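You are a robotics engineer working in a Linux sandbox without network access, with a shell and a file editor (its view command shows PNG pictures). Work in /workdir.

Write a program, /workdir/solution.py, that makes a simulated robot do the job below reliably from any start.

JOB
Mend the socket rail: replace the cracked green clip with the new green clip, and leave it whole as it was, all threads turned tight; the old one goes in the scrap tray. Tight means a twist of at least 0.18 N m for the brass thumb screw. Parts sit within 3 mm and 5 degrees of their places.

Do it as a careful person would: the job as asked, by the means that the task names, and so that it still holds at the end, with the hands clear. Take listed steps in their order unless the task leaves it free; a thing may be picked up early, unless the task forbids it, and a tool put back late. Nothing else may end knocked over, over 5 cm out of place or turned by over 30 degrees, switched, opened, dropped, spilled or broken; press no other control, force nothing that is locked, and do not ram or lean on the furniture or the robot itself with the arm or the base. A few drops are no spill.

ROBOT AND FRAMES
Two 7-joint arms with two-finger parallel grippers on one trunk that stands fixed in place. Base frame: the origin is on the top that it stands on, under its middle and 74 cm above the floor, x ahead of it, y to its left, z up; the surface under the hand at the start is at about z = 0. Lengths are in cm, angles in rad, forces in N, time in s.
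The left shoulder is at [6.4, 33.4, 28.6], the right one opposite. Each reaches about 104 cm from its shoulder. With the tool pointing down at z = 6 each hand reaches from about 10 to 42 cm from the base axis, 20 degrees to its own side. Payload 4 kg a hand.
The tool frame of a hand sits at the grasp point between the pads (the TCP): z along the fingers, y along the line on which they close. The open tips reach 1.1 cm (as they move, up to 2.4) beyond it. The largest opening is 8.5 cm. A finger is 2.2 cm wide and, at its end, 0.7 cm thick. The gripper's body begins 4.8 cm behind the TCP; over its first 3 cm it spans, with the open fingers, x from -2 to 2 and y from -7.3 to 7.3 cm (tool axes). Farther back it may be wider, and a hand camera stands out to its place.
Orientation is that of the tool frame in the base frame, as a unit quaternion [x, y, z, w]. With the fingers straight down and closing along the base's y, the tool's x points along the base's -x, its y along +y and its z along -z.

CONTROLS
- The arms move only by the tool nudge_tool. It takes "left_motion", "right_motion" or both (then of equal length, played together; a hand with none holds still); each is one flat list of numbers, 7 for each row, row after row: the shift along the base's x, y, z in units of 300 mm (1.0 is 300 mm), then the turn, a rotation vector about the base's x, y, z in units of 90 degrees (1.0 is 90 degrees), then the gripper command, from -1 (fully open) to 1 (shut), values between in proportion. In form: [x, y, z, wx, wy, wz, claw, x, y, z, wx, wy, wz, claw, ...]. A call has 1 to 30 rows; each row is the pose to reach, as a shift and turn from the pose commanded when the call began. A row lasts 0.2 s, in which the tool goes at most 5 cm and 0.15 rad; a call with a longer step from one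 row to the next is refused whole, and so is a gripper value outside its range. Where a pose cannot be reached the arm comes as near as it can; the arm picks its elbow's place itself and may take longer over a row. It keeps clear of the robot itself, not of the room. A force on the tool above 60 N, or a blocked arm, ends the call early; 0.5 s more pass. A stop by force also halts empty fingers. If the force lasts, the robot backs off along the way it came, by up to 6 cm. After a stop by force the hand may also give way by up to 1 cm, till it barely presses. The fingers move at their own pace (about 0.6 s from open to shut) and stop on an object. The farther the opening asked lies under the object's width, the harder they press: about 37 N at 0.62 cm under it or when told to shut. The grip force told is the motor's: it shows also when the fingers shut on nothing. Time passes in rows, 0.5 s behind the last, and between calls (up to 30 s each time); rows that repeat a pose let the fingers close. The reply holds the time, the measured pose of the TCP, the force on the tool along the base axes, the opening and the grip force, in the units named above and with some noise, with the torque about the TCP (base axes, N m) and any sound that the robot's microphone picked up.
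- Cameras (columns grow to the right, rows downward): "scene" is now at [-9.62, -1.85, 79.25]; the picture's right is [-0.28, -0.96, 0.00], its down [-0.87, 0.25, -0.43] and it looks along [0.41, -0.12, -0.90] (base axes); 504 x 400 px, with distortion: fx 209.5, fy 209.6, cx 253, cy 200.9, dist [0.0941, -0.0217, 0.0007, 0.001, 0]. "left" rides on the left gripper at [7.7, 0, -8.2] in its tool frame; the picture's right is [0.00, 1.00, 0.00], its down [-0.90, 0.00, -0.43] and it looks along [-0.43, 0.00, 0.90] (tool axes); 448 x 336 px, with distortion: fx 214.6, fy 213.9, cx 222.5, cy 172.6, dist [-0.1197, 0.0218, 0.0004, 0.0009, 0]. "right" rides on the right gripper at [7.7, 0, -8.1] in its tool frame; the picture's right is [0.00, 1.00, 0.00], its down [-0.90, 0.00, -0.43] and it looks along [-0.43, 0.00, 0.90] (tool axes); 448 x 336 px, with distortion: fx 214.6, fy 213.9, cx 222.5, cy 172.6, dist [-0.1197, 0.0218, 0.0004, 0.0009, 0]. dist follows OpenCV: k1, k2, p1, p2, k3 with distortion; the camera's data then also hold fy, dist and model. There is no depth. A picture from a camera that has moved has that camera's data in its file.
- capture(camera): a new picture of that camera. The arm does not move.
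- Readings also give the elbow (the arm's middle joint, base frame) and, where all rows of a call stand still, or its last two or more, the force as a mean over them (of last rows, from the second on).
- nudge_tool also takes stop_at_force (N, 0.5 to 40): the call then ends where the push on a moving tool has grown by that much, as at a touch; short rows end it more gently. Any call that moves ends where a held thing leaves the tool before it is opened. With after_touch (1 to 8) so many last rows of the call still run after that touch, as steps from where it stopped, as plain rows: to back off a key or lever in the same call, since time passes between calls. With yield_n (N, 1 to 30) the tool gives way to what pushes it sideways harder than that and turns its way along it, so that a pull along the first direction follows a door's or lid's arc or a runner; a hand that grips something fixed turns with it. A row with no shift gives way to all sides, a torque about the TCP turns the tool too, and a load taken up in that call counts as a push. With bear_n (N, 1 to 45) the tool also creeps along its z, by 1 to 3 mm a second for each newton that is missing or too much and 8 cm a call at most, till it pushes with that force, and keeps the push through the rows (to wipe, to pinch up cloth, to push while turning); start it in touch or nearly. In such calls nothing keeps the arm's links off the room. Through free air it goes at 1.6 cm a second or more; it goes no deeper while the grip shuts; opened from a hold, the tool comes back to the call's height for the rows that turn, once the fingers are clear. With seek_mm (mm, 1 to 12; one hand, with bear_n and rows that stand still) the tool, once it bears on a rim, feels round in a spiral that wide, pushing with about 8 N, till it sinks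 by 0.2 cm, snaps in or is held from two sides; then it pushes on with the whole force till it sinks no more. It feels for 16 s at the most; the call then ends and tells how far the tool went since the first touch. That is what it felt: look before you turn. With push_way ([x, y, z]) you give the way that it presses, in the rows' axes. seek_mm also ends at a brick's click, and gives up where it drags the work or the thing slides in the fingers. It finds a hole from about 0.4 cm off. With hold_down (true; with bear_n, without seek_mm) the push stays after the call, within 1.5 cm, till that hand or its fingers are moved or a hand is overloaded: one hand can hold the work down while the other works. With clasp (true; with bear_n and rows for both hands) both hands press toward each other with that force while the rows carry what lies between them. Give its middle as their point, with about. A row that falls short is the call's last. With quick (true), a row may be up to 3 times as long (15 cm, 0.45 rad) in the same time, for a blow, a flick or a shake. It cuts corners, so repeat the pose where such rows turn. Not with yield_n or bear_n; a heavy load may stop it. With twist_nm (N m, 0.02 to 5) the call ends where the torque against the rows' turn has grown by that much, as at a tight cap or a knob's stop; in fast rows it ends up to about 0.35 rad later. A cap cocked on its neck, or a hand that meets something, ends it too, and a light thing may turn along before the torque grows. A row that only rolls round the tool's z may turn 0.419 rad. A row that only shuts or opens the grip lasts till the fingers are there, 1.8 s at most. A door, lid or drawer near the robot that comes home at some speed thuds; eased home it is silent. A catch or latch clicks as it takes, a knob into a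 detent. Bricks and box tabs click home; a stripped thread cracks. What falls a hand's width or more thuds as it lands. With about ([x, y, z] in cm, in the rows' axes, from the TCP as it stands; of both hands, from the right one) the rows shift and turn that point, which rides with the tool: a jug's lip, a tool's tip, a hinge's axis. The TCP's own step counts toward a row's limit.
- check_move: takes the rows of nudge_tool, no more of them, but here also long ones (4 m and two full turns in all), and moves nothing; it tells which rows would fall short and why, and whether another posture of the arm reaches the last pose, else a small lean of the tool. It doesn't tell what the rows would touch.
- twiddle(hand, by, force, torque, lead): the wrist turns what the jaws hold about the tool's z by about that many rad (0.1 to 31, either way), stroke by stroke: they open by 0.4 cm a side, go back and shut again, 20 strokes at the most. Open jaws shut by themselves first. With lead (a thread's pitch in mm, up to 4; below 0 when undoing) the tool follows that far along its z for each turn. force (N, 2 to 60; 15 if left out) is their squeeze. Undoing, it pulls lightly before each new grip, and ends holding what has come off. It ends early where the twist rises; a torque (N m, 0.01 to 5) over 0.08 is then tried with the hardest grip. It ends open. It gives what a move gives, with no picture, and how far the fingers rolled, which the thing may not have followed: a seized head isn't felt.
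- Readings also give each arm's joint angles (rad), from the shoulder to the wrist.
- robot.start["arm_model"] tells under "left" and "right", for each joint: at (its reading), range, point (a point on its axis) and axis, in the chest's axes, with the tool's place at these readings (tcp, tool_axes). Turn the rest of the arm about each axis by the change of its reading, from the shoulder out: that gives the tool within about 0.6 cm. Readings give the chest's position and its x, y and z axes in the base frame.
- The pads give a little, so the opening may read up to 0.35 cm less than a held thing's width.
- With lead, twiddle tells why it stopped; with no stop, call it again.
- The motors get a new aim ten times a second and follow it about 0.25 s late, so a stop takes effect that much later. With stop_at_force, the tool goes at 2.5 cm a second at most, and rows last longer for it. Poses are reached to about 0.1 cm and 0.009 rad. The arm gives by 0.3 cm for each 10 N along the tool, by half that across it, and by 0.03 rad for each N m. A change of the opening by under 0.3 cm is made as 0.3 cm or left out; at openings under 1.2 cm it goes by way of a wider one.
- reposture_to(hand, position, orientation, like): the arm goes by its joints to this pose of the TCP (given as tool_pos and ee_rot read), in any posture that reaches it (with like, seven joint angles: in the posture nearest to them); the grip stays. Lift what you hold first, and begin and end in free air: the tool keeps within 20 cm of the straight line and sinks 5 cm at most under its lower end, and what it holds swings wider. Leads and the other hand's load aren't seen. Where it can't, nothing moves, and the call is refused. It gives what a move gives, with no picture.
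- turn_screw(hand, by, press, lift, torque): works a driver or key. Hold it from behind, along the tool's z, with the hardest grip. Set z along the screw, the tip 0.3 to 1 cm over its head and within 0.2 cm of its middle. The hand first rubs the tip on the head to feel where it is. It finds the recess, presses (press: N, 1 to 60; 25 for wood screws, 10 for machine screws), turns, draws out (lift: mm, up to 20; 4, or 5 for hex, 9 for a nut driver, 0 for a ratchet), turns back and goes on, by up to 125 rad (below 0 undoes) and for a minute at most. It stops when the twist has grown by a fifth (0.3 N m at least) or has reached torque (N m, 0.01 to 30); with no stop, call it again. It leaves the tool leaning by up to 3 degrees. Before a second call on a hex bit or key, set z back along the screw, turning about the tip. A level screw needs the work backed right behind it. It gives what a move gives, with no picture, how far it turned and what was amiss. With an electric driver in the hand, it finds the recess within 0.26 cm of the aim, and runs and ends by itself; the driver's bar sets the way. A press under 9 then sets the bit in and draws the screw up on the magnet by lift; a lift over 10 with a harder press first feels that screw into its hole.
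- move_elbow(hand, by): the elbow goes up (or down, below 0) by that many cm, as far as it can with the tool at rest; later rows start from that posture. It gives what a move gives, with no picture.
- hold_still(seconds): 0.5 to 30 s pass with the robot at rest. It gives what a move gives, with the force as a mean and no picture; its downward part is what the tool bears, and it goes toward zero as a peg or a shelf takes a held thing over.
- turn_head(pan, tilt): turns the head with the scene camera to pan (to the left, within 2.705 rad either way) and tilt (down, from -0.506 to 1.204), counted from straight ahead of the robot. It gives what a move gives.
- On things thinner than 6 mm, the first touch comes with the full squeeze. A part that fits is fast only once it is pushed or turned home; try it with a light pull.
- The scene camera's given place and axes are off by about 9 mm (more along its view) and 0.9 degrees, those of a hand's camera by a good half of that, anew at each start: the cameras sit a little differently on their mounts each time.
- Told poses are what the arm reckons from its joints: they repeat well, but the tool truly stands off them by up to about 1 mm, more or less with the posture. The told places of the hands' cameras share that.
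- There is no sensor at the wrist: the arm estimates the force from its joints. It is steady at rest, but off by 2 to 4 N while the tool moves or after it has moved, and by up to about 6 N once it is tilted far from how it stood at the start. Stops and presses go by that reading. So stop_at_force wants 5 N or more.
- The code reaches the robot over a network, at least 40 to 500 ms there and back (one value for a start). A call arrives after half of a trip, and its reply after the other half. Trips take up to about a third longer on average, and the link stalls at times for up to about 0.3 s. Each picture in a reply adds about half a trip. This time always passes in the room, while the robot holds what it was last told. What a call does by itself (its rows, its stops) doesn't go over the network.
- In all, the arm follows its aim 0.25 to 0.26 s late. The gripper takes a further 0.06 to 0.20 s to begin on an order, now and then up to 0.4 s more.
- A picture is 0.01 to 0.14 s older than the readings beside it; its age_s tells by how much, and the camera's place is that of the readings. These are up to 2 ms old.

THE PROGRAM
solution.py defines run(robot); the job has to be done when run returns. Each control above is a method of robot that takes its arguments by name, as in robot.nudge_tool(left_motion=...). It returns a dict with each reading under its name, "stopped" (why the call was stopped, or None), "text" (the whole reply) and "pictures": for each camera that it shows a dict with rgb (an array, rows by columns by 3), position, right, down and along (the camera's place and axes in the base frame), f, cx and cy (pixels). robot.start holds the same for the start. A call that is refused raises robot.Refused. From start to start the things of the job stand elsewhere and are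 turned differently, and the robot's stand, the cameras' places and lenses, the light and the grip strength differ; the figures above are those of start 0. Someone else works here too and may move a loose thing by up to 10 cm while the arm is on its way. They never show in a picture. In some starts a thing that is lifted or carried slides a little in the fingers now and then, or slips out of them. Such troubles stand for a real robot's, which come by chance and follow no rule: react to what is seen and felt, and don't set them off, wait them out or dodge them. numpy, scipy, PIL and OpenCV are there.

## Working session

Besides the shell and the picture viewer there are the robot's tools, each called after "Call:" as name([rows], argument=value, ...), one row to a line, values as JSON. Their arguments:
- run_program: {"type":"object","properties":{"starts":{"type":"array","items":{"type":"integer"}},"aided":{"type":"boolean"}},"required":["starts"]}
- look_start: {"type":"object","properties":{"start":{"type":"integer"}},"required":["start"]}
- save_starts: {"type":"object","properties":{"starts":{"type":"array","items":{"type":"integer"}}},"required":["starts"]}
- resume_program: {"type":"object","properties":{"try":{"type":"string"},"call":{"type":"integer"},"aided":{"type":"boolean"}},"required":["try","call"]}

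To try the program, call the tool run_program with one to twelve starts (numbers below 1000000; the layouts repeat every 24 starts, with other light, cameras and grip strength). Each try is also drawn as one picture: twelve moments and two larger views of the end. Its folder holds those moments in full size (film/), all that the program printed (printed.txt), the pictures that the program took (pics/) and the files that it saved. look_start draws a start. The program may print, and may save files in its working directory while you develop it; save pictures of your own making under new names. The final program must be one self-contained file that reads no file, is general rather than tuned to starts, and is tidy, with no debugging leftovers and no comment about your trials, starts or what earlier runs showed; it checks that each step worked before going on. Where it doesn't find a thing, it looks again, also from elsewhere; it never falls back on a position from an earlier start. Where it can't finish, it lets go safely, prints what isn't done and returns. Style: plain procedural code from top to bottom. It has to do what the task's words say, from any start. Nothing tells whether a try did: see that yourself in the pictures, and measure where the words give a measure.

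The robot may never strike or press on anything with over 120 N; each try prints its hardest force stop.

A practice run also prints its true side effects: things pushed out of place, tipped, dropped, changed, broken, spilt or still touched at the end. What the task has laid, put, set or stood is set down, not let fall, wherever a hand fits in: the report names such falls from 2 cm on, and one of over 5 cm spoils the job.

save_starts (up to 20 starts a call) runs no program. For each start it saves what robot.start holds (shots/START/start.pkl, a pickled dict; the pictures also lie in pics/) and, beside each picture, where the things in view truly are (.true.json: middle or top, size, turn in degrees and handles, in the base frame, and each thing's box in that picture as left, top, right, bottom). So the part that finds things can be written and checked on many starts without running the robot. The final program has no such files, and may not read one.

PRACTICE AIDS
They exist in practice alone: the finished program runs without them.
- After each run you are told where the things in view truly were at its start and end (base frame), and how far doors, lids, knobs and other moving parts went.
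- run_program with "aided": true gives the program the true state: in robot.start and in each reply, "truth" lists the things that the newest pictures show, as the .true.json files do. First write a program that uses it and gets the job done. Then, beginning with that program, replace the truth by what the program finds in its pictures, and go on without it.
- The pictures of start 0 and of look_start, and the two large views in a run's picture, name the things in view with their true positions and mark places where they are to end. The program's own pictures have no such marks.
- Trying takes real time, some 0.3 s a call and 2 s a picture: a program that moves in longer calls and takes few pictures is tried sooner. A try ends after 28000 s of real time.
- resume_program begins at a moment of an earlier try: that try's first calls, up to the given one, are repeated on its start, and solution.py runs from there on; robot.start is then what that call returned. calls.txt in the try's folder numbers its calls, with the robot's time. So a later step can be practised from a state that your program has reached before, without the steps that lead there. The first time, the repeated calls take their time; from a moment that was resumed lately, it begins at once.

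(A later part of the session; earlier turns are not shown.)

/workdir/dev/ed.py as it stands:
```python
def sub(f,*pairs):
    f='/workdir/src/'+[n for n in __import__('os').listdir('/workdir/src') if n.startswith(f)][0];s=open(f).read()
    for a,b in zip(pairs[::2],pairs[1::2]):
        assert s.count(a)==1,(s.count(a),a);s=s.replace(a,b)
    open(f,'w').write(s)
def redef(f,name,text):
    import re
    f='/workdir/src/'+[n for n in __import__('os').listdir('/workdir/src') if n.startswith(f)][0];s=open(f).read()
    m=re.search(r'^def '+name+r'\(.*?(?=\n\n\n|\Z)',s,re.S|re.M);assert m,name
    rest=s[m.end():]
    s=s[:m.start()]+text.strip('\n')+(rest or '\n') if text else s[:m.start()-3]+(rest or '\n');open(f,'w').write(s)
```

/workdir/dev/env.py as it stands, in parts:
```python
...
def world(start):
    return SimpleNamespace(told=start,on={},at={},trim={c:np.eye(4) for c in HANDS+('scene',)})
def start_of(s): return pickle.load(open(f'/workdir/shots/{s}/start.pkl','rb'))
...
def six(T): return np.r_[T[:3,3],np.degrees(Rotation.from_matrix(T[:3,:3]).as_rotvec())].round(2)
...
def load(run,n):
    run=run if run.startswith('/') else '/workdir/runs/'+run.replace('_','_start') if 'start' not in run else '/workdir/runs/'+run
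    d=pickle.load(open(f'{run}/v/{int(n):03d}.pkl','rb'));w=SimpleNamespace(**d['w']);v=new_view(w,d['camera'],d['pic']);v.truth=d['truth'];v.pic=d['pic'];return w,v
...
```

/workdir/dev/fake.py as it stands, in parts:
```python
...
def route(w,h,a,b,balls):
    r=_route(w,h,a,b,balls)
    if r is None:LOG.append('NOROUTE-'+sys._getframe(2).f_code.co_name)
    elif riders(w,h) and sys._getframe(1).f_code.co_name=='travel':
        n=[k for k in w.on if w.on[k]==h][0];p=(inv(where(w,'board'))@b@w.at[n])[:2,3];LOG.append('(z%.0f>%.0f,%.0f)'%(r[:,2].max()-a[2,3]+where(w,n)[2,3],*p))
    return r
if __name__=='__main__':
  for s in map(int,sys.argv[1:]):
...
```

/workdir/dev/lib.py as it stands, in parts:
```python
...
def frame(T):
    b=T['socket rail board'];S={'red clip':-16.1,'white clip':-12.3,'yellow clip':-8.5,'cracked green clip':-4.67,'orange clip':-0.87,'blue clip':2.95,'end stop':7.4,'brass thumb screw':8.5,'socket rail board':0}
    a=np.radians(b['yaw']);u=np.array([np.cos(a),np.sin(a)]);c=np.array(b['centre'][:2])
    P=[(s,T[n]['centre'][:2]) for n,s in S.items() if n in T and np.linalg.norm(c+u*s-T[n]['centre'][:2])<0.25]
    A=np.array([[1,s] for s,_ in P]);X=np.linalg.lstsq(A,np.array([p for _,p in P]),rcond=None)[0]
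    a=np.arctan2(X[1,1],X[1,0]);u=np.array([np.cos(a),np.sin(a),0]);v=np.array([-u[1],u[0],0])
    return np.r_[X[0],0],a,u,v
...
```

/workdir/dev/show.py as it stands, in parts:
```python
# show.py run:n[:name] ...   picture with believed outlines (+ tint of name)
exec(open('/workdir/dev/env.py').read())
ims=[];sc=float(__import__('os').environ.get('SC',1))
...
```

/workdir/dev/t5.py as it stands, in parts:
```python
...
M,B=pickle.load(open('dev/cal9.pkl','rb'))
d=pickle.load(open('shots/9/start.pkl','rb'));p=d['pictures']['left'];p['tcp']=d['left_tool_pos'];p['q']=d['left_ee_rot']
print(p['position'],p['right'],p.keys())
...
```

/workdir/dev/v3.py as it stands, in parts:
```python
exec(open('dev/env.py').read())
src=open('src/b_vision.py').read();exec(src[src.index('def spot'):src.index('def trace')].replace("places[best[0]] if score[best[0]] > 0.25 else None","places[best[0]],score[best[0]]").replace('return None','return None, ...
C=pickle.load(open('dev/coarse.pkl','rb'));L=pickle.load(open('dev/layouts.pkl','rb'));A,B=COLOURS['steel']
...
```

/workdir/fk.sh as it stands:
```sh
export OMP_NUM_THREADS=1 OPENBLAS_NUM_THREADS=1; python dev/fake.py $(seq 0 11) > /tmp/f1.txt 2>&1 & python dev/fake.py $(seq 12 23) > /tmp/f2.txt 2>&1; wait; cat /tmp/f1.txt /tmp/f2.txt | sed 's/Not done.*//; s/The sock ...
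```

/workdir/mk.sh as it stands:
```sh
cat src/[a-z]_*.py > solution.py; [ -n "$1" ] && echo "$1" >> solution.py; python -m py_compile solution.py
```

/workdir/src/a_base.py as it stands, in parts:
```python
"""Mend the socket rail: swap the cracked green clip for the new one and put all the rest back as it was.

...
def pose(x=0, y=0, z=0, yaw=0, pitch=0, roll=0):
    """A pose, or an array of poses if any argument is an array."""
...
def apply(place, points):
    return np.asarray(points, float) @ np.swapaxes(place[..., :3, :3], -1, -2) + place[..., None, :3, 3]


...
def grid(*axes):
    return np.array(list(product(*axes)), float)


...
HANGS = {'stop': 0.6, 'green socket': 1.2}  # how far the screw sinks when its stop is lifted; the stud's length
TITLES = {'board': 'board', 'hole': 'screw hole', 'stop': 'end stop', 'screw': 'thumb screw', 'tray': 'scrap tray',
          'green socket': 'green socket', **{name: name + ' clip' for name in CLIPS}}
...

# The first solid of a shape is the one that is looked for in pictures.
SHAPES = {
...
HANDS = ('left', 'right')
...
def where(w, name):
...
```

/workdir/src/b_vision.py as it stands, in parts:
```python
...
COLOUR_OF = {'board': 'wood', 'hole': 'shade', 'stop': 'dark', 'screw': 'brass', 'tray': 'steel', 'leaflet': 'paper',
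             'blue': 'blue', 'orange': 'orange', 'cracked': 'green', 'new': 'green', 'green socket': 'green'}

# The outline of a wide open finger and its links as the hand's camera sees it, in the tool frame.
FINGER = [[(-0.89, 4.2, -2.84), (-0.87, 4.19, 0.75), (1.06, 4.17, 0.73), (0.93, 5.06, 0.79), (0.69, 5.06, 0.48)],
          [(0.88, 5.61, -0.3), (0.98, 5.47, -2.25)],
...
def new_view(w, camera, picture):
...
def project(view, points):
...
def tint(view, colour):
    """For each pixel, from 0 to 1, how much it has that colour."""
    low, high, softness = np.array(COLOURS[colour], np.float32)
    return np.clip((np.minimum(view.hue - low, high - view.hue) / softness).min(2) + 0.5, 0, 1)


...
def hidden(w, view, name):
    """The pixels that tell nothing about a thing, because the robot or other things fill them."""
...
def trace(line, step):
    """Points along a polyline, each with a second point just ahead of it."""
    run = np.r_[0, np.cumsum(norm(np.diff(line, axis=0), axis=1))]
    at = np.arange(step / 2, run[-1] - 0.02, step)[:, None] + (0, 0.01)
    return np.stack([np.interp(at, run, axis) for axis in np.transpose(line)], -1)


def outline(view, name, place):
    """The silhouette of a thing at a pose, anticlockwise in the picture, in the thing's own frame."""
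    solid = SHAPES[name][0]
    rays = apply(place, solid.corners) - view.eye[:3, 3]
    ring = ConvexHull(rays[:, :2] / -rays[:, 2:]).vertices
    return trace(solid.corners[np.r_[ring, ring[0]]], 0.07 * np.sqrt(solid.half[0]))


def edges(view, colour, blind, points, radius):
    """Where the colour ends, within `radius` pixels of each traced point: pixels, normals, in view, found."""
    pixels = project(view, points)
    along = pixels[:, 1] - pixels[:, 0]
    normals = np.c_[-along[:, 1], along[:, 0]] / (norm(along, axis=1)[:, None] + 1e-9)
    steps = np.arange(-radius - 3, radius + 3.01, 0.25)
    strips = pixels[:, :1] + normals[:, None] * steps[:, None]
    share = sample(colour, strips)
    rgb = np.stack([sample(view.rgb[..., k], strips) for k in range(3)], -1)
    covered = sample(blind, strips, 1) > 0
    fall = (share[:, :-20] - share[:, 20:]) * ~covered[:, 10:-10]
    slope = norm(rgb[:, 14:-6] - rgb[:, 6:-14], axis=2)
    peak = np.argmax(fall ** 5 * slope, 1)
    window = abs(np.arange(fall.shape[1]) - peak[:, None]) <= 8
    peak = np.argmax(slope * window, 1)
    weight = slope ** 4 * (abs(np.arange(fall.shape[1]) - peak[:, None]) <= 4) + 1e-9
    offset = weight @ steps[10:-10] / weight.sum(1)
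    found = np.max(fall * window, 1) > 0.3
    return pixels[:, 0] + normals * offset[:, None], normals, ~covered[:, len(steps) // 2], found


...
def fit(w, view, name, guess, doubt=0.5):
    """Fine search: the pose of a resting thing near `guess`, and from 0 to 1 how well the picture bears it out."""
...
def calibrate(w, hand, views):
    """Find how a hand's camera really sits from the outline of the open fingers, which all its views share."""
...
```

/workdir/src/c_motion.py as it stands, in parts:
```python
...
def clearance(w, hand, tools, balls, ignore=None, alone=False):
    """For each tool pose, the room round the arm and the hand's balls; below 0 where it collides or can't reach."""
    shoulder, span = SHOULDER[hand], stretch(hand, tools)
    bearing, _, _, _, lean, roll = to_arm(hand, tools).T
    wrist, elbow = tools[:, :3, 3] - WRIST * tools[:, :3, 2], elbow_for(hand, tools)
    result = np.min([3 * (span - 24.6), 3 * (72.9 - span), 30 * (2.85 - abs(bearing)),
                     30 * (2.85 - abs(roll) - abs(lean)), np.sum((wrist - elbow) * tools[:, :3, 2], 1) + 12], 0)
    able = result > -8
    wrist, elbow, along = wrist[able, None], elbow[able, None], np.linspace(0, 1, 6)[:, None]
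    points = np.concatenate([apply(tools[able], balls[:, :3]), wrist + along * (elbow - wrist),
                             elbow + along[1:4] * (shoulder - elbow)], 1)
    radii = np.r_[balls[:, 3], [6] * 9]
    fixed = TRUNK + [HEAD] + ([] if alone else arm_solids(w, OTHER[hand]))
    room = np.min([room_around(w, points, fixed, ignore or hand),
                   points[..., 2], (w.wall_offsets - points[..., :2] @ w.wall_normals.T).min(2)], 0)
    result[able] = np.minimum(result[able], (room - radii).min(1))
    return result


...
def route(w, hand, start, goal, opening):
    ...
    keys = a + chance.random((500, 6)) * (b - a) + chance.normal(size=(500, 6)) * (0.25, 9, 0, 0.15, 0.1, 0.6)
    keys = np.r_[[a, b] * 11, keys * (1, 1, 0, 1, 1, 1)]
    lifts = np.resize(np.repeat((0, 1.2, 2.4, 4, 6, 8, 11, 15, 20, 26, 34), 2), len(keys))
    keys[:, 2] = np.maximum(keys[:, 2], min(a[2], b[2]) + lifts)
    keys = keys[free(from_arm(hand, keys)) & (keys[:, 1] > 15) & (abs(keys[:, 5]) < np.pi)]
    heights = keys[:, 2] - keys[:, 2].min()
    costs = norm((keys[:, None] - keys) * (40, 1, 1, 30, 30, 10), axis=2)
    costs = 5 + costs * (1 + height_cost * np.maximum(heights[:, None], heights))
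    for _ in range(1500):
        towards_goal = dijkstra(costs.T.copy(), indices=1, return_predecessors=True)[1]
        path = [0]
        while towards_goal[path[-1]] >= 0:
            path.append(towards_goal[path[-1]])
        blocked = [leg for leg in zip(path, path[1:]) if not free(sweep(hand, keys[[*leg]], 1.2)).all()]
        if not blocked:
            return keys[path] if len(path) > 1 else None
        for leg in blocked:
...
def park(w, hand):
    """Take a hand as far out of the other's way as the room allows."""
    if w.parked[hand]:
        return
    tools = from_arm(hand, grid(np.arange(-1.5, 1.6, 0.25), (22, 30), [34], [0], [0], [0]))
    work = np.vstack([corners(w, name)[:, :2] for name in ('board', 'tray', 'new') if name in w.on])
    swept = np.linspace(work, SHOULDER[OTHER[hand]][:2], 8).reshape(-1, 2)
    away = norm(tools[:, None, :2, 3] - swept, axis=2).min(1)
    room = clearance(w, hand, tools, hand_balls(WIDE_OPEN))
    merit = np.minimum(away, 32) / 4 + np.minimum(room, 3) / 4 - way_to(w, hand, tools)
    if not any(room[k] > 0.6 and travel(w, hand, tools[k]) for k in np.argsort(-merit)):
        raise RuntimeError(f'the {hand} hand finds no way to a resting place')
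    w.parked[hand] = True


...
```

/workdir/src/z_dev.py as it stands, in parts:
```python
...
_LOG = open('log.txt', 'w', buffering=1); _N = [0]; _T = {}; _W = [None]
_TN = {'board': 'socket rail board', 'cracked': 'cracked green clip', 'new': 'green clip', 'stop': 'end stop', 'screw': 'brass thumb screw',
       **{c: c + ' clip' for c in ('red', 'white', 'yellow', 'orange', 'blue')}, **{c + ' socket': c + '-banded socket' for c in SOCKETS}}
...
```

```bash
cd /workdir; grep -h '!!\|STOP\|SHORT\|NOROUTE\|move_' runs/010_*/log.txt | cut -c1-250 | head -20; cat > dev/ba2.py <<'E'
exec(open('/workdir/dev/env.py').read())
SEAT={'red clip':-16.1,'white clip':-12.29,'yellow clip':-8.48,'cracked green clip':-4.67,'orange clip':-0.86,'blue clip':2.95,'end stop':7.4,'brass thumb screw':8.5,'socket rail board':0}
def true_board(T):
    P=[(s,T[n]['centre'][:2]) for n,s in SEAT.items() if n in T];X=np.linalg.lstsq(np.array([[1,s] for s,_ in P]),np.array([p for _,p in P]),rcond=None)[0]
    return pose(*X[0],0,np.arctan2(X[1,1],X[1,0]))
def gather(run):
    out={h:[] for h in HANDS};T={}
    for f in sorted(glob.glob(f'runs/{run}/v/*.pkl')):
        w,v=load(run,f[-7:-4]);T.update(v.truth)
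        if v.camera in HANDS: out[v.camera].append((w,v))
    for h in HANDS:
        for w_,v in out[h]: v.raw=v.eye@inv(w_.trim[h]);v.eye=v.raw@w.trim[h];w_.on,w_.at=w.on,w.at
    return out,w,T
if __name__=='__main__':
  R={}
  for run in sys.argv[1:]:
    V,W,T=gather(run);tb=true_board(T)
    for h in HANDS:
        obs=[]
        for w,v in V[h]:
            for n in ('board','new'):
                P,s=fit(w,v,n,where(w,n))
                if s<.6:continue
                pts=outline(v,n,P);px,nr,sh,fo=edges(v,tint(v,COLOUR_OF[n]),hidden(w,v,n),apply(P,pts),3);k=sh&fo
                obs.append((v,n,pts[k,0],px[k],nr[k]))
        def res(x):
            o=[]
            for v,n,p,px,nr in obs:
                v.eye=v.raw@pose(*x[:6]);Q=where(W,n)@(pose(x[6],x[7],0,x[8]) if n=='board' else pose(x[9],x[10],0,x[11]))
                if n=='board':p=p*(1+x[13]/39,1+x[14]/8.4,1+x[15]/2.2)
                o.append(((project(v,apply(Q,p)+(0,0,x[16]))-px)*nr).sum(1)+x[12])
            return np.r_[np.concatenate(o),x[13:]*PR]
        for PR in (1,1000):
            s=least_squares(res,np.r_[W.trim[h][:3,3],Rotation.from_matrix(W.trim[h][:3,:3]).as_euler('ZYX'),np.zeros(11)],loss='soft_l1',f_scale=.5);x=s.x
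            print(run,h[0],len(V[h]),'mad %.2f'%np.median(abs(s.fun)),'trim',six(pose(*x[:6])),'finger-BA',six(inv(pose(*x[:6]))@W.trim[h]),'brd',six(inv(tb)@where(W,'board')@pose(x[6],x[7],0,x[8]))[[0,1,5]],x[12:].round(2))
        R[run,h]=pose(*x[:6])
  pickle.dump(R,open('dev/trims.pkl','wb'))
E
python dev/ba2.py 010_start8 010_start12 010_start15 010_start13
```

```text
  26.6    #12 move_ r visit/travel [32.48, -49.01, 25.75] f [-2.9, -0.2, -0.5] w 8.53 0.0 sw14  
  43.4    #21 move_ r visit/travel [13.68, -47.81, 21.41] f [-2.4, -0.4, 0.8] w 8.53 0.1 sw12  
  49.8    #25 move_ r visit/travel [53.13, -53.54, 19.44] f [-1.6, 0.2, -0.3] w 8.53 0.0 sw-12  
  54.9    #28 move_ r visit/travel [36.44, -12.0, 20.77] f [-1.0, 0.4, -0.5] w 8.53 0.0 sw-25  !! ['right hand out of reach, approached as far as the arm can: row 1']
  56.5    #29 nudge r visit/travel [26.41, -7.08, 21.17] f [-0.2, -1.0, -0.2] w 8.53 0.1 sw-42  !! ['right hand out of reach, approached as far as the arm can: row 4 (row 4: joint 1 at its end (1 is at the shoulder); short by 0.8 cm and 0.017 rad)']
  56.5 SHORT [20.822, 0.701]
  57.6    #30 nudge r visit/travel [25.62, -6.81, 21.31] f [-0.5, -0.6, 0.6] w 8.53 0.1 sw-42  !! ['right hand out of reach, approached as far as the arm can: row 2 (row 2: joint 1 at its end (1 is at the shoulder); short by 3.1 cm and 0.035 rad)']
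  57.6 SHORT [20.061, 0.187]
  58.8    #31 nudge r visit/travel [25.33, -6.68, 21.39] f [-1.7, -1.3, -0.7] w 8.53 0.0 sw-40  !! ['right hand out of reach, approached as far as the arm can: row 2 (row 2: joint 1 at its end (1 is at the shoulder); short by 1.9 cm and 0.105 rad)']
  58.8 SHORT [19.786, 1.204]
  65.4    #33 move_ r <genexpr>/travel [35.31, -48.8, 23.16] f [-1.5, -0.5, -0.7] w 8.53 0.1 sw-12  
  84.3 NOROUTE left
 104.0    #50 move_ l visit/travel [32.17, -19.56, 17.83] f [2.3, -0.2, -1.3] w 8.53 0.1 sw-12  
 116.2    #54 move_ l visit/travel [28.78, -22.49, 11.47] f [3.3, -0.6, -0.4] w 8.53 0.0 sw11  
 116.2 NOROUTE left
 130.7    #61 move_ r visit/travel [32.68, -48.75, 25.78] f [-2.8, 0.0, 0.5] w 8.53 0.1 sw-12  
 135.0    #63 move_ r visit/travel [37.56, -27.07, 19.51] f [-2.3, 0.5, 0.3] w 8.53 0.1 sw-11  
 139.1    #66 move_ r visit/travel [35.6, -31.66, 14.31] f [-2.7, -0.8, 0.7] w 8.53 0.1 sw-10  
 143.8    #69 move_ r visit/travel [33.77, -37.06, 10.79] f [-1.6, -1.1, -0.6] w 8.53 0.0 sw-10  
 160.7    #77 move_ r visit/travel [30.67, -36.42, 12.78] f [-1.3, -1.0, -0.4] w 8.53 0.0 sw-12  
010_start8 l 14 mad 0.35 trim [ 0.12 -0.28  0.61 -0.35 -0.34  0.02] finger-BA [ 0.02 -0.01 -0.4   0.06  0.15 -0.14] brd [0.05 0.01 0.13] [-0.25 -0.33  0.09  0.1  -0.12]
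010_start8 l 14 mad 0.36 trim [ 0.14 -0.25  0.5  -0.37 -0.4   0.07] finger-BA [ 0.   -0.05 -0.29  0.08  0.21 -0.19] brd [-0.07  0.01  0.06] [-0.2  -0.    0.08  0.   -0.  ]
010_start8 r 5 mad 0.14 trim [ 0.13 -0.11  0.64  0.07  0.02 -0.06] finger-BA [ 0.07  0.02 -0.08  0.35 -0.23 -0.19] brd [ 0.04  0.08 -0.22] [ 0.08  0.26  0.08  0.01 -0.12]
010_start8 r 5 mad 0.14 trim [ 0.15 -0.08  0.73  0.15 -0.05 -0.05] finger-BA [ 0.05 -0.01 -0.17  0.27 -0.17 -0.19] brd [ 0.05  0.07 -0.23] [ 0.07  0.    0.   -0.   -0.  ]
010_start12 l 9 mad 0.21 trim [ 0.43  0.1  -0.7   0.06 -0.43 -0.33] finger-BA [-0.17  0.05 -0.17  0.4   0.16 -0.04] brd [-0.02 -0.03 -0.05] [-0.29 -0.02 -0.03  0.    0.12]
010_start12 l 9 mad 0.25 trim [ 0.47  0.12 -0.68  0.14 -0.47 -0.29] finger-BA [-0.21  0.03 -0.2   0.32  0.21 -0.09] brd [ 0.02 -0.04 -0.1 ] [-0.29  0.   -0.    0.    0.04]
010_start12 r 12 mad 0.18 trim [ 0.37 -0.38 -1.28 -0.24  0.29  0.29] finger-BA [-0.04  0.12 -0.14  0.18  0.27 -0.06] brd [-0.06  0.01  0.02] [-0.26 -0.01 -0.03 -0.14  0.11]
010_start12 r 12 mad 0.24 trim [ 0.38 -0.38 -1.3  -0.19  0.26  0.35] finger-BA [-0.05  0.12 -0.12  0.13  0.3  -0.11] brd [-0.04  0.01 -0.05] [-0.45  0.   -0.   -0.    0.  ]
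010_start15 l 14 mad 0.23 trim [-0.59 -0.84 -0.34 -0.01  0.54  0.31] finger-BA [ 0.03  0.07 -0.18  0.46 -0.32  0.03] brd [ 0.14 -0.02 -0.16] [-0.32 -0.03  0.01 -0.05  0.18]
010_start15 l 14 mad 0.24 trim [-0.58 -0.85 -0.31  0.02  0.52  0.3 ] finger-BA [ 0.01  0.08 -0.22  0.42 -0.3   0.04] brd [ 0.13 -0.03 -0.15] [-0.33 -0.   -0.   -0.    0.09]
010_start15 r 8 mad 0.15 trim [ 0.09 -0.26  0.51  0.09  0.51  0.12] finger-BA [-0.09  0.01 -0.19  0.18  0.03  0.  ] brd [-0.04  0.05 -0.1 ] [-0.34  0.06  0.05 -0.07  0.07]
010_start15 r 8 mad 0.19 trim [ 0.11 -0.29  0.55  0.08  0.47  0.15] finger-BA [-0.11  0.04 -0.23  0.19  0.06 -0.03] brd [-0.05  0.05 -0.13] [-0.26 -0.    0.    0.    0.  ]
010_start13 l 14 mad 0.17 trim [ 0.51 -0.16  1.55 -0.17  0.34 -0.45] finger-BA [ 0.01 -0.12 -0.07  0.04 -0.   -0.08] brd [ 0.03 -0.03 -0.13] [-0.25  0.03  0.05 -0.13  0.3 ]
010_start13 l 14 mad 0.27 trim [ 0.5  -0.26  1.68 -0.17  0.36 -0.5 ] finger-BA [ 0.02 -0.03 -0.2   0.04 -0.02 -0.03] brd [ 0.03 -0.02 -0.13] [-0.28 -0.    0.   -0.    0.06]
010_start13 r 7 mad 0.18 trim [-0.14 -0.07 -0.22  0.14  0.01 -0.28] finger-BA [-0.05  0.02 -0.17  0.14 -0.04  0.27] brd [-0.1   0.08  0.02] [-0.2   0.18  0.04 -0.05  0.04]
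010_start13 r 7 mad 0.19 trim [-0.16 -0.09 -0.15  0.13  0.04 -0.33] finger-BA [-0.04  0.04 -0.24  0.14 -0.07  0.32] brd [-0.07  0.08  0.07] [-0.21  0.    0.   -0.    0.  ]
```

```bash
cd /workdir && python - <<'E'
exec(open('dev/ed.py').read())
sub('b',"offset = weight @ steps[10:-10] / weight.sum(1)","offset = weight @ steps[10:-10] / weight.sum(1) + GLARE","# The outline of a wide","GLARE = 0.25  # pixels by which the bright surroundings eat into a dark thing\n\n# The outline of a wide")
sub('c',"""    result = np.min([3 * (span - 24.6), 3 * (72.9 - span), 30 * (2.85 - abs(bearing)),
""","""    elbow_ahead = np.sum((elbow - shoulder) * pose(yaw=bearing)[:, :3, 0], 1)
    result = np.min([3 * (span - 24.6), 3 * (72.9 - span), 30 * (2.85 - abs(bearing)), elbow_ahead - 1,
""","grid(np.arange(-1.5, 1.6, 0.25), (22, 30), [34], [0], [0], [0])","grid(np.arange(-1.5, 1.6, 0.25), (26, 36), (16, 32), [0], [0], [0])")
E
cat > dev/v5.py <<'E'
__name__='x'
exec(open('/workdir/dev/ba2.py').read())
R=pickle.load(open('dev/trims.pkl','rb'));cams=[]
for run in sorted({r for r,h in R}):
    V,W,T=gather(run)
    for h in HANDS:
        vs=[v for w,v in V[h]];w,v=V[h][-1];m=SimpleNamespace(**vars(v));m.rgb=np.mean([e.rgb for e in vs],0);m.hue=np.mean([e.hue for e in vs],0)
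        E=inv(where(w,h))@v.raw;m.eye=E@W.trim[h];cams.append((m,E@R[run,h],1))
for s in range(24):
    d=start_of(s);w=world(d)
    for h in HANDS:
        v=new_view(w,h,d['pictures'][h])
        if calibrate(w,h,[v]):v.eye=inv(where(w,h))@v.eye@w.trim[h];cams.append((v,v.eye,0))
F0=np.vstack(FINGER);idx=np.split(np.arange(len(F0)),np.cumsum([len(l) for l in FINGER])[:-1]);A=[];S=[];P=[]
for l,ix in zip(FINGER,idx):
    for side in (1,-1):
        L=np.array(l)[::-side]*(1,side,1);run=np.r_[0,np.cumsum(norm(np.diff(L,axis=0),axis=1))];at=np.arange(.02,run[-1]-.02,.04)[2:-2]
        A.append(np.stack([np.interp(at,run,c) for c in np.eye(len(F0))[ix[::-side]].T],-1));S+=[side]*len(at);P.append(trace(L,.04)[2:-2])
A=np.vstack(A);S=np.c_[np.ones(len(S)),S,np.ones(len(S))];P=np.vstack(P);obs=[]
for v,E,a in cams:
    b=tint(v,'black');px,nr,sh,fo=edges(v,b,0*b,P,2);obs.append((px,nr,sh&fo))
def res(x):
    Q=A@(F0+x[:F0.size].reshape(-1,3))*S;o=[x[:F0.size]*15]
    for (v,E,a),(px,nr,k),t in zip(cams,obs,x[F0.size:].reshape(-1,6)):
        v.eye=E@pose(*t);r=((project(v,Q)-px)*nr).sum(1)[k];o+=[r/(1+(r/.3)**2)**.35,t*(60,60,50,1500,1500,1500)*(1 if a else .005)]
    return np.concatenate(o)
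s=least_squares(res,np.zeros(F0.size+6*len(cams)),max_nfev=12,x_scale='jac');print(np.median(abs(s.fun)))
F=(F0+s.x[:F0.size].reshape(-1,3)).round(3)
for ix in idx:print([tuple(map(float,p)) for p in F[ix]])
for t in s.x[F0.size:].reshape(-1,6)[:8]:print(six(pose(*t)))
pickle.dump([F[ix].tolist() for ix in idx],open('dev/finger.pkl','wb'))
FINGER=[F[ix].round(2) for ix in idx]
for m,E,a in cams[:8]:
    m.eye=E@pose(.3,.3,-.5,.005,.005,.005);w=SimpleNamespace(trim={},told={'left_tool_pos':[0,0,0],'left_ee_rot':[0,0,0,1]});print(calibrate(w,'left',[m]),six(inv(E)@m.eye@w.trim['left']))
E
python dev/v5.py; timeout 400 bash fk.sh | sed 's/NOROUTE-/NR/g' | grep -i 'NR\|stop\|trace'
```

```text
0.11297655657424038
[(-0.884, 4.17, -2.829), (-0.866, 4.166, 0.87), (1.065, 4.139, 0.846), (1.039, 5.034, 0.85), (0.716, 5.126, 0.459)]
[(0.838, 5.529, -0.297), (0.918, 5.466, -2.257)]
[(1.45, 5.153, -3.063), (1.451, 5.29, -3.172), (1.46, 5.425, -3.435)]
[(0.977, 5.95, -3.298), (0.962, 6.589, -3.519)]
[(1.521, 6.718, -3.67), (1.483, 6.868, -3.714), (1.422, 7.286, -4.071)]
[-0.09  0.04  0.02 -0.03 -0.1   0.05]
[-0.02 -0.01 -0.    0.01 -0.02  0.03]
[ 0.   -0.03 -0.01  0.02 -0.   -0.  ]
[-0.04  0.06  0.02 -0.05 -0.04  0.05]
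[ 0.02  0.06  0.02 -0.04  0.03  0.  ]
[-0.09  0.01 -0.02 -0.   -0.09  0.05]
[ 0.03 -0.02 -0.06  0.    0.02 -0.03]
[ 0.02 -0.06 -0.03  0.04 -0.   -0.04]
True [-0.16  0.07  0.02 -0.05  0.1  -0.03]
True [-0.05 -0.02 -0.02 -0.02  0.12  0.08]
True [-0.02 -0.04 -0.01 -0.01  0.09 -0.06]
True [-0.05  0.11  0.01  0.02  0.01  0.17]
True [ 0.07  0.13  0.03  0.18 -0.17 -0.09]
True [-0.12  0.04 -0.04  0.21  0.01 -0.01]
True [ 0.02 -0.03 -0.09 -0.07  0.06 -0.08]
True [ 0.   -0.08 -0.03 -0.04 -0.05 -0.29]
4 	    NRvisit NRvisit NRvisit sto:L0/0 (z4>12,9) blu:L0/0 ora:L0/0 cra:L0/0 new:L0/0 (z5>12,-9) gre:L0/0 (z6>12,-9) cra:R180/17 (z9>46,-4) new:L0/0 (z5>10,-0) new:L0/0 ora:L0/0 blu:L0/0 sto:L0/0 (z4>13,-0) scr:L0/0 sim 355 cpu 13
5 	    NR<genexpr> sto:R180/0 (z4>18,9) blu:R180/0 ora:R180/0 cra:R180/0 NR<genexpr> new:L180/-17 (z7>9,9) gre:L135/0 (z6>9,9) cra:L180/0 (z5>39,-3) new:L0/0 (z3>10,0) new:R180/0 ora:R180/0 blu:R180/0 sto:R180/0 (z4>13,0) scr:R180/0 NR<genexpr> sim 397 cpu 69
8 	    NR<genexpr> sto:R180/0 (z4>18,-9) blu:R180/9 ora:R180/17 cra:R180/26 NR<genexpr> new:L180/-34 (z1>3,-9) gre:R180/11 (z6>3,-9) cra:R180/9 (z5>53,-14) new:R180/0 (z5>10,0) new:R180/17 ora:R180/17 blu:R180/9 sto:R180/0 (z4>13,0) scr:R180/0 NR<genexpr> sim 356 cpu 29
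18 	    NR<genexpr> sto:R180/0 (z4>18,9) blu:R180/0 ora:R180/0 cra:R180/0 NR<genexpr> new:L0/9 (z5>6,9) gre:L-45/11 (z6>6,9) cra:L180/9 (z4>38,9) new:R180/0 (z5>10,0) new:R180/0 ora:R180/0 blu:R180/0 sto:R180/0 (z4>13,0) scr:R180/0 NR<genexpr> sim 404 cpu 71
21 	    NRvisit NRvisit sto:R0/0 (z4>18,9) blu:R0/-17 ora:L0/9 cra:L0/0 new:L-90/0 (z2>6,9) gre:L-135/0 (z6>6,9) cra:R0/0 (z4>34,-11) new:R0/0 (z5>10,0) new:L0/0 ora:L0/9 blu:L0/17 sto:L0/9 (z4>13,-0) scr:R30/0 sim 396 cpu 5
```

```bash
cd /workdir && python - <<'E'
import re,pickle
F=pickle.load(open('dev/finger.pkl','rb'));s=open('src/b_vision.py').read()
t='FINGER = ['+',\n          '.join('['+', '.join(str(tuple(round(c,2) for c in p)) for p in l)+']' for l in F)+']'
s=re.sub(r'FINGER = \[.*?\]\]',t,s,flags=re.S,count=1);open('src/b_vision.py','w').write(s)
E
sed -i 's/range(1500)/range(700)/' src/c_motion.py; for n in stop screw blue orange cracked 'green socket' new tray; do echo "== $n"; grep -h "see v[0-9]* [lr] $n " runs/010_start{8,13}/log.txt | sed 's/.*see //; s/ at .*ERR//; s/dz.*dyaw//; s/ tilt.*//; s/ at .*//' | sed "s/ $n//" | tr '\n' ';' | cut -c1-1100; echo; done; bash mk.sh
```

```text
== stop
v10 l ok [0.83] [0.01, -0.13]  -1.2;v11 l ok [0.69] [-0.12, -0.23]  -0.0;v12 l ok [0.94] [-0.15, -0.06]  -0.1;v13 l ok [0.98] [-0.03, -0.06]  2.2;v14 l ok [0.94] [-0.06, 0.01]  -0.4;v15 l ok [0.68] [-0.63, 0.06]  14.9;v16 l ok [1.0] [-0.05, 0.07]  -0.4;v17 r ok [0.97] [-0.08, -0.01]  -0.2;v18 r ok [1.0] [-0.07, 0.01]  -0.5;v19 r ok [0.95] [-0.1, -0.09]  -0.5;v20 r ok [0.84] [-0.08, -0.01]  -0.8;v10 l ok [1.0] [-0.13, 0.03]  0.6;v11 l ok [0.89] [-0.13, -0.11]  0.5;v12 l ok [0.74] [-0.09, -0.03]  1.0;v13 l ok [1.0] [-0.2, -0.13]  0.3;v14 l ok [0.75] [-0.07, 0.01]  0.3;v15 l ok [0.81] [0.09, -0.28]  -7.0;v16 l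 ok [1.0] [-0.14, -0.11]  0.5;v17 r ok [1.0] [0.02, 0.12]  2.0;v18 r ok [0.89] [0.15, -0.04]  -0.5;v19 r ok [0.93] [0.07, 0.02]  1.5;v20 r ok [0.89] [-0.0, -0.03]  -0.0;v21 r ok [0.92] [0.17, -0.02]  0.0;v22 r ok [1.0] [0.17, 0.05]  -0.1;

== screw
v10 l ok [0.83] [0.12, -0.14]  -6.4;v11 l ok [0.77] [0.01, -0.16]  -15.3;v12 l ok [0.99] [-0.02, -0.1]  1.6;v13 l MISS [0.43] [0.14, -0.04]  -0.1;v14 l ok [0.88] [0.05, 0.04]  -15.7;v15 l ok [0.96] [-0.0, -0.14]  1.8;v16 l ok [0.94] [0.03, 0.08]  0.9;v17 r ok [1.0] [0.05, 0.01]  -0.2;v18 r ok [0.8] [0.07, -0.03]  -0.6;v19 r ok [0.8] [0.02, -0.03]  -3.2;v20 r ok [0.96] [0.02, 0.02]  -0.8;v10 l ok [0.96] [-0.19, -0.05]  -2.2;v11 l ok [0.87] [-0.11, -0.14]  -1.5;v12 l ok [0.88] [-0.06, -0.05]  -2.4;v13 l ok [0.88] [-0.18, -0.19]  -30.7;v14 l ok [0.87] [-0.05, -0.02]  -3.6;v15 l ok [1.0] [-0.1, -0.04]  -0.4;v16 l ok [0.91] [-0.11, -0.14]  -6.6;v17 r ok [1.0] [0.02, 0.05]  0.3;v18 r ok [0.89] [0.11, -0.11]  -9.0;v19 r ok [0.82] [0.09, -0.02]  -2.5;v20 r ok [0.87] [-0.08, -0.13]  3.1;v21 r ok [0.93] [0.12, -0.08]  6.5;v22 r ok [0.91] [0.11, -0.03]  -12.2;

== blue
v10 l ok [1.0] [0.08, 0.15]  -0.9;v11 l ok [0.8] [-0.06, -0.19]  -1.2;v12 l ok [0.85] [-0.13, -0.1]  -0.3;v13 l MISS [0.35] [0.05, 0.01]  -0.1;v14 l ok [1.0] [-0.08, 0.19]  -0.0;v15 l ok [1.0] [-0.1, -0.17]  0.1;v16 l ok [1.0] [-0.04, 0.12]  0.1;v17 r MISS [0.4] [-0.0, 0.05]  -0.6;v18 r MISS [0.35] [0.01, 0.06]  -0.6;v19 r ok [1.0] [-0.02, -0.05]  -1.4;v20 r ok [0.94] [0.0, 0.06]  -0.1;v10 l ok [1.0] [-0.08, 0.09]  -0.0;v11 l ok [1.0] [-0.18, -0.2]  2.3;v12 l ok [0.94] [-0.07, -0.07]  0.4;v13 l ok [0.8] [-0.08, -0.1]  3.5;v14 l ok [0.94] [0.08, 0.22]  0.7;v15 l ok [1.0] [-0.09, -0.0]  0.8;v16 l ok [1.0] [-0.12, -0.21]  -0.9;v17 r MISS [0.4] [0.03, 0.01]  0.3;v18 r ok [0.87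] [0.09, -0.15]  0.6;v19 r ok [1.0] [0.08, -0.07]  0.8;v20 r ok [1.0] [-0.04, -0.12]  0.4;v21 r ok [1.0] [0.13, -0.15]  -0.3;v22 r ok [1.0] [0.16, -0.03]  0.3;

== orange
v10 l ok [0.93] [0.34, 0.02]  -0.4;v11 l ok [1.0] [-0.03, -0.18]  -0.7;v12 l MISS [0.0] [-0.13, -0.09]  -0.1;v13 l MISS [0.48] [0.06, 0.02]  -0.1;v14 l ok [1.0] [-0.06, 0.01]  -0.2;v15 l MISS [0.45] [0.04, -0.16]  -0.6;v16 l ok [1.0] [-0.03, 0.13]  0.6;v17 r ok [0.65] [0.03, 0.55]  -0.2;v18 r ok [1.0] [0.05, 0.32]  -1.7;v19 r ok [0.75] [0.01, -0.04]  -0.1;v20 r ok [0.98] [0.02, 0.38]  -0.6;v10 l ok [1.0] [-0.1, 0.1]  0.6;v11 l MISS [0.45] [-0.15, -0.21]  0.4;v12 l ok [1.0] [0.05, 0.19]  0.8;v13 l ok [1.0] [-0.15, -0.07]  -0.3;v14 l ok [0.98] [0.16, 0.41]  0.5;v15 l ok [1.0] [-0.1, 0.01]  0.5;v16 l ok [0.8] [-0.12, -0.21]  -0.1;v17 r MISS [0.45] [0.02, 0.02]  0.3;v18 r ok [0.64] [-0.1, -0.0]  -9.3;v19 r ok [1.0] [0.06, -0.05]  0.1;v20 r ok [0.95] [-0.05, -0.11]  -0.0;v21 r ok [0.8] [0.11, -0.14]  1.1;v22 r ok [1.0] [0.22, 0.15]  1.0;

== cracked
v10 l ok [0.77] [-0.4, 0.14]  2.4;v11 l MISS [0.52] [-0.16, -0.17]  -0.2;v12 l MISS [0.0] [-0.22, -0.08]  -0.1;v13 l ok [0.68] [-0.1, 0.03]  -4.2;v14 l ok [0.73] [-0.12, 0.02]  2.2;v15 l MISS [0.0] [-0.02, -0.15]  -0.6;v16 l MISS [0.45] [-0.12, 0.14]  -0.2;v17 r MISS [0.5] [-0.03, 0.07]  -0.6;v18 r ok [0.69] [-0.03, 0.08]  -0.6;v19 r MISS [0.25] [-0.03, -0.03]  -0.6;v20 r MISS [0.25] [-0.03, 0.08]  -0.8;v10 l ok [0.69] [0.38, -0.04]  8.4;v11 l MISS [0.35] [-0.07, -0.2]  0.4;v12 l ok [0.64] [0.0, -0.05]  3.5;v13 l MISS [0.42] [-0.11, -0.03]  0.5;v14 l MISS [0.2] [-0.02, 0.01]  0.7;v15 l ok [0.62] [0.04, -0.25]  8.7;v16 l MISS [0.35] [-0.13, -0.14]  0.5;v17 r MISS [0.42] [0.11, 0.03]  0.3;v18 r ok [0.85] [0.11, -0.11]  1.3;v19 r ok [0.65] [0.13, -0.03]  0.1;v20 r MISS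 [0.0] [0.06, -0.12]  0.2;v21 r ok [0.65] [0.09, -0.08]  3.8;v22 r ok [0.7] [-0.04, 0.15]  11.5;

== green socket
v10 l MISS [0.29] [0.3, -0.11]  -0.3;v11 l ok [0.73] [-0.18, -0.11]  1.9;v12 l MISS [0.0] [-0.22, -0.08]  -0.1;v13 l MISS [0.19] [-0.03, 0.03]  -0.1;v14 l MISS [0.33] [-0.11, 0.02]  -0.2;v15 l MISS [0.0] [-0.02, -0.15]  -0.6;v16 l MISS [0.31] [-0.12, 0.14]  -0.2;v17 r ok [0.83] [-0.15, -0.4]  3.4;v18 r ok [0.59] [-0.56, -0.39]  6.5;v19 r MISS [0.0] [-0.03, -0.03]  -0.6;v20 r ok [0.59] [-0.14, -0.64]  -10.8;v10 l MISS [0.32] [0.05, 0.08]  0.4;v11 l MISS [0.0] [-0.07, -0.2]  0.4;v12 l ok [0.6] [-0.1, -0.76]  7.5;v13 l ok [0.87] [-0.15, -0.13]  4.7;v14 l MISS [0.25] [-0.02, 0.01]  0.7;v15 l MISS [0.41] [-0.01, 0.02]  0.3;v16 l MISS [0.5] [-0.13, -0.14]  0.5;v17 r ok [0.72] [-0.2, -0.29]  7.6;v18 r MISS [0.2] [0.22, -0.17]  0.1;v19 r MISS [0.5] [0.12, -0.03]  0.3;v20 r MISS [0.0] [0.06, -0.12]  0.2;v21 r MISS [0.0] [0.22, -0.14]  0.2;v22 r MISS [0.35] [0.21, 0.0]  0.3;

== new
v8 l ok [0.97, 0.71] [0.06, -0.08]  -0.2;v9 l ok [0.95] [0.05, 0.09]  -0.6;v10 l ok [1.0] [-0.1, -0.17]  0.1;v11 l ok [0.99] [-0.45, -0.14]  0.4;v12 l ok [0.98] [-0.52, 0.0]  -0.3;v13 l ok [1.0] [-0.08, -0.05]  0.3;v14 l ok [0.92] [-0.24, 0.02]  -0.6;v15 l ok [1.0] [-0.34, -0.16]  -0.5;v16 l MISS [0.0] [0.05, 0.09]  -0.6;v17 r ok [1.0] [-0.26, 0.22]  -0.3;v18 r ok [0.93] [-0.26, 0.26]  -0.7;v19 r MISS [0.0] [0.05, 0.09]  -0.6;v20 r MISS [0.0] [0.05, 0.09]  -0.6;v8 l ok [1.0, 0.64] [-0.07, -0.06]  0.7;v9 l ok [1.0] [-0.13, 0.04]  0.3;v10 l MISS [0.0] [-0.13, 0.04]  0.3;v11 l ok [0.98] [-0.14, 0.02]  -0.1;v12 l ok [0.97] [-0.11, 0.25]  0.4;v13 l ok [0.96] [-0.26, 0.06]  0.3;v14 l MISS [0.0] [-0.13, 0.04]  0.3;v15 l MISS [0.0] [-0.13, 0.04]  0.3;v16 l ok [0.97] [-0.23, 0.11]  0.0;v17 r ok [0.97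] [0.06, 0.38]  0.0;v18 r ok [1.0] [0.2, 0.17]  0.4;v19 r ok [0.97] [0.09, 0.39]  0.1;v20 r ok [0.93] [-0.02, 0.21]  0.7;v21 r ok [0.98] [0.21, 0.24]  -0.1;v22 r ok [0.98] [0.26, 0.22]  -0.1;

== tray
v6 l ok [0.94];v7 l ok [0.93];v10 l ok [0.6];v11 l MISS [0.0];v12 l MISS [0.0];v13 l ok [0.91];v14 l MISS [0.0];v15 l MISS [0.0];v16 l ok [0.85];v17 r MISS [0.0];v18 r MISS [0.0];v19 r MISS [0.0];v20 r MISS [0.0];v6 l ok [0.78];v7 l ok [0.76];v10 l ok [0.91];v11 l ok [0.88];v12 l ok [0.88];v13 l MISS [0.0];v14 l ok [0.88];v15 l ok [0.83];v16 l MISS [0.0];v17 r ok [0.9];v18 r ok [0.74];v19 r ok [0.93];v20 r MISS [0.0];v21 r ok [0.72];v22 r ok [0.87];
```

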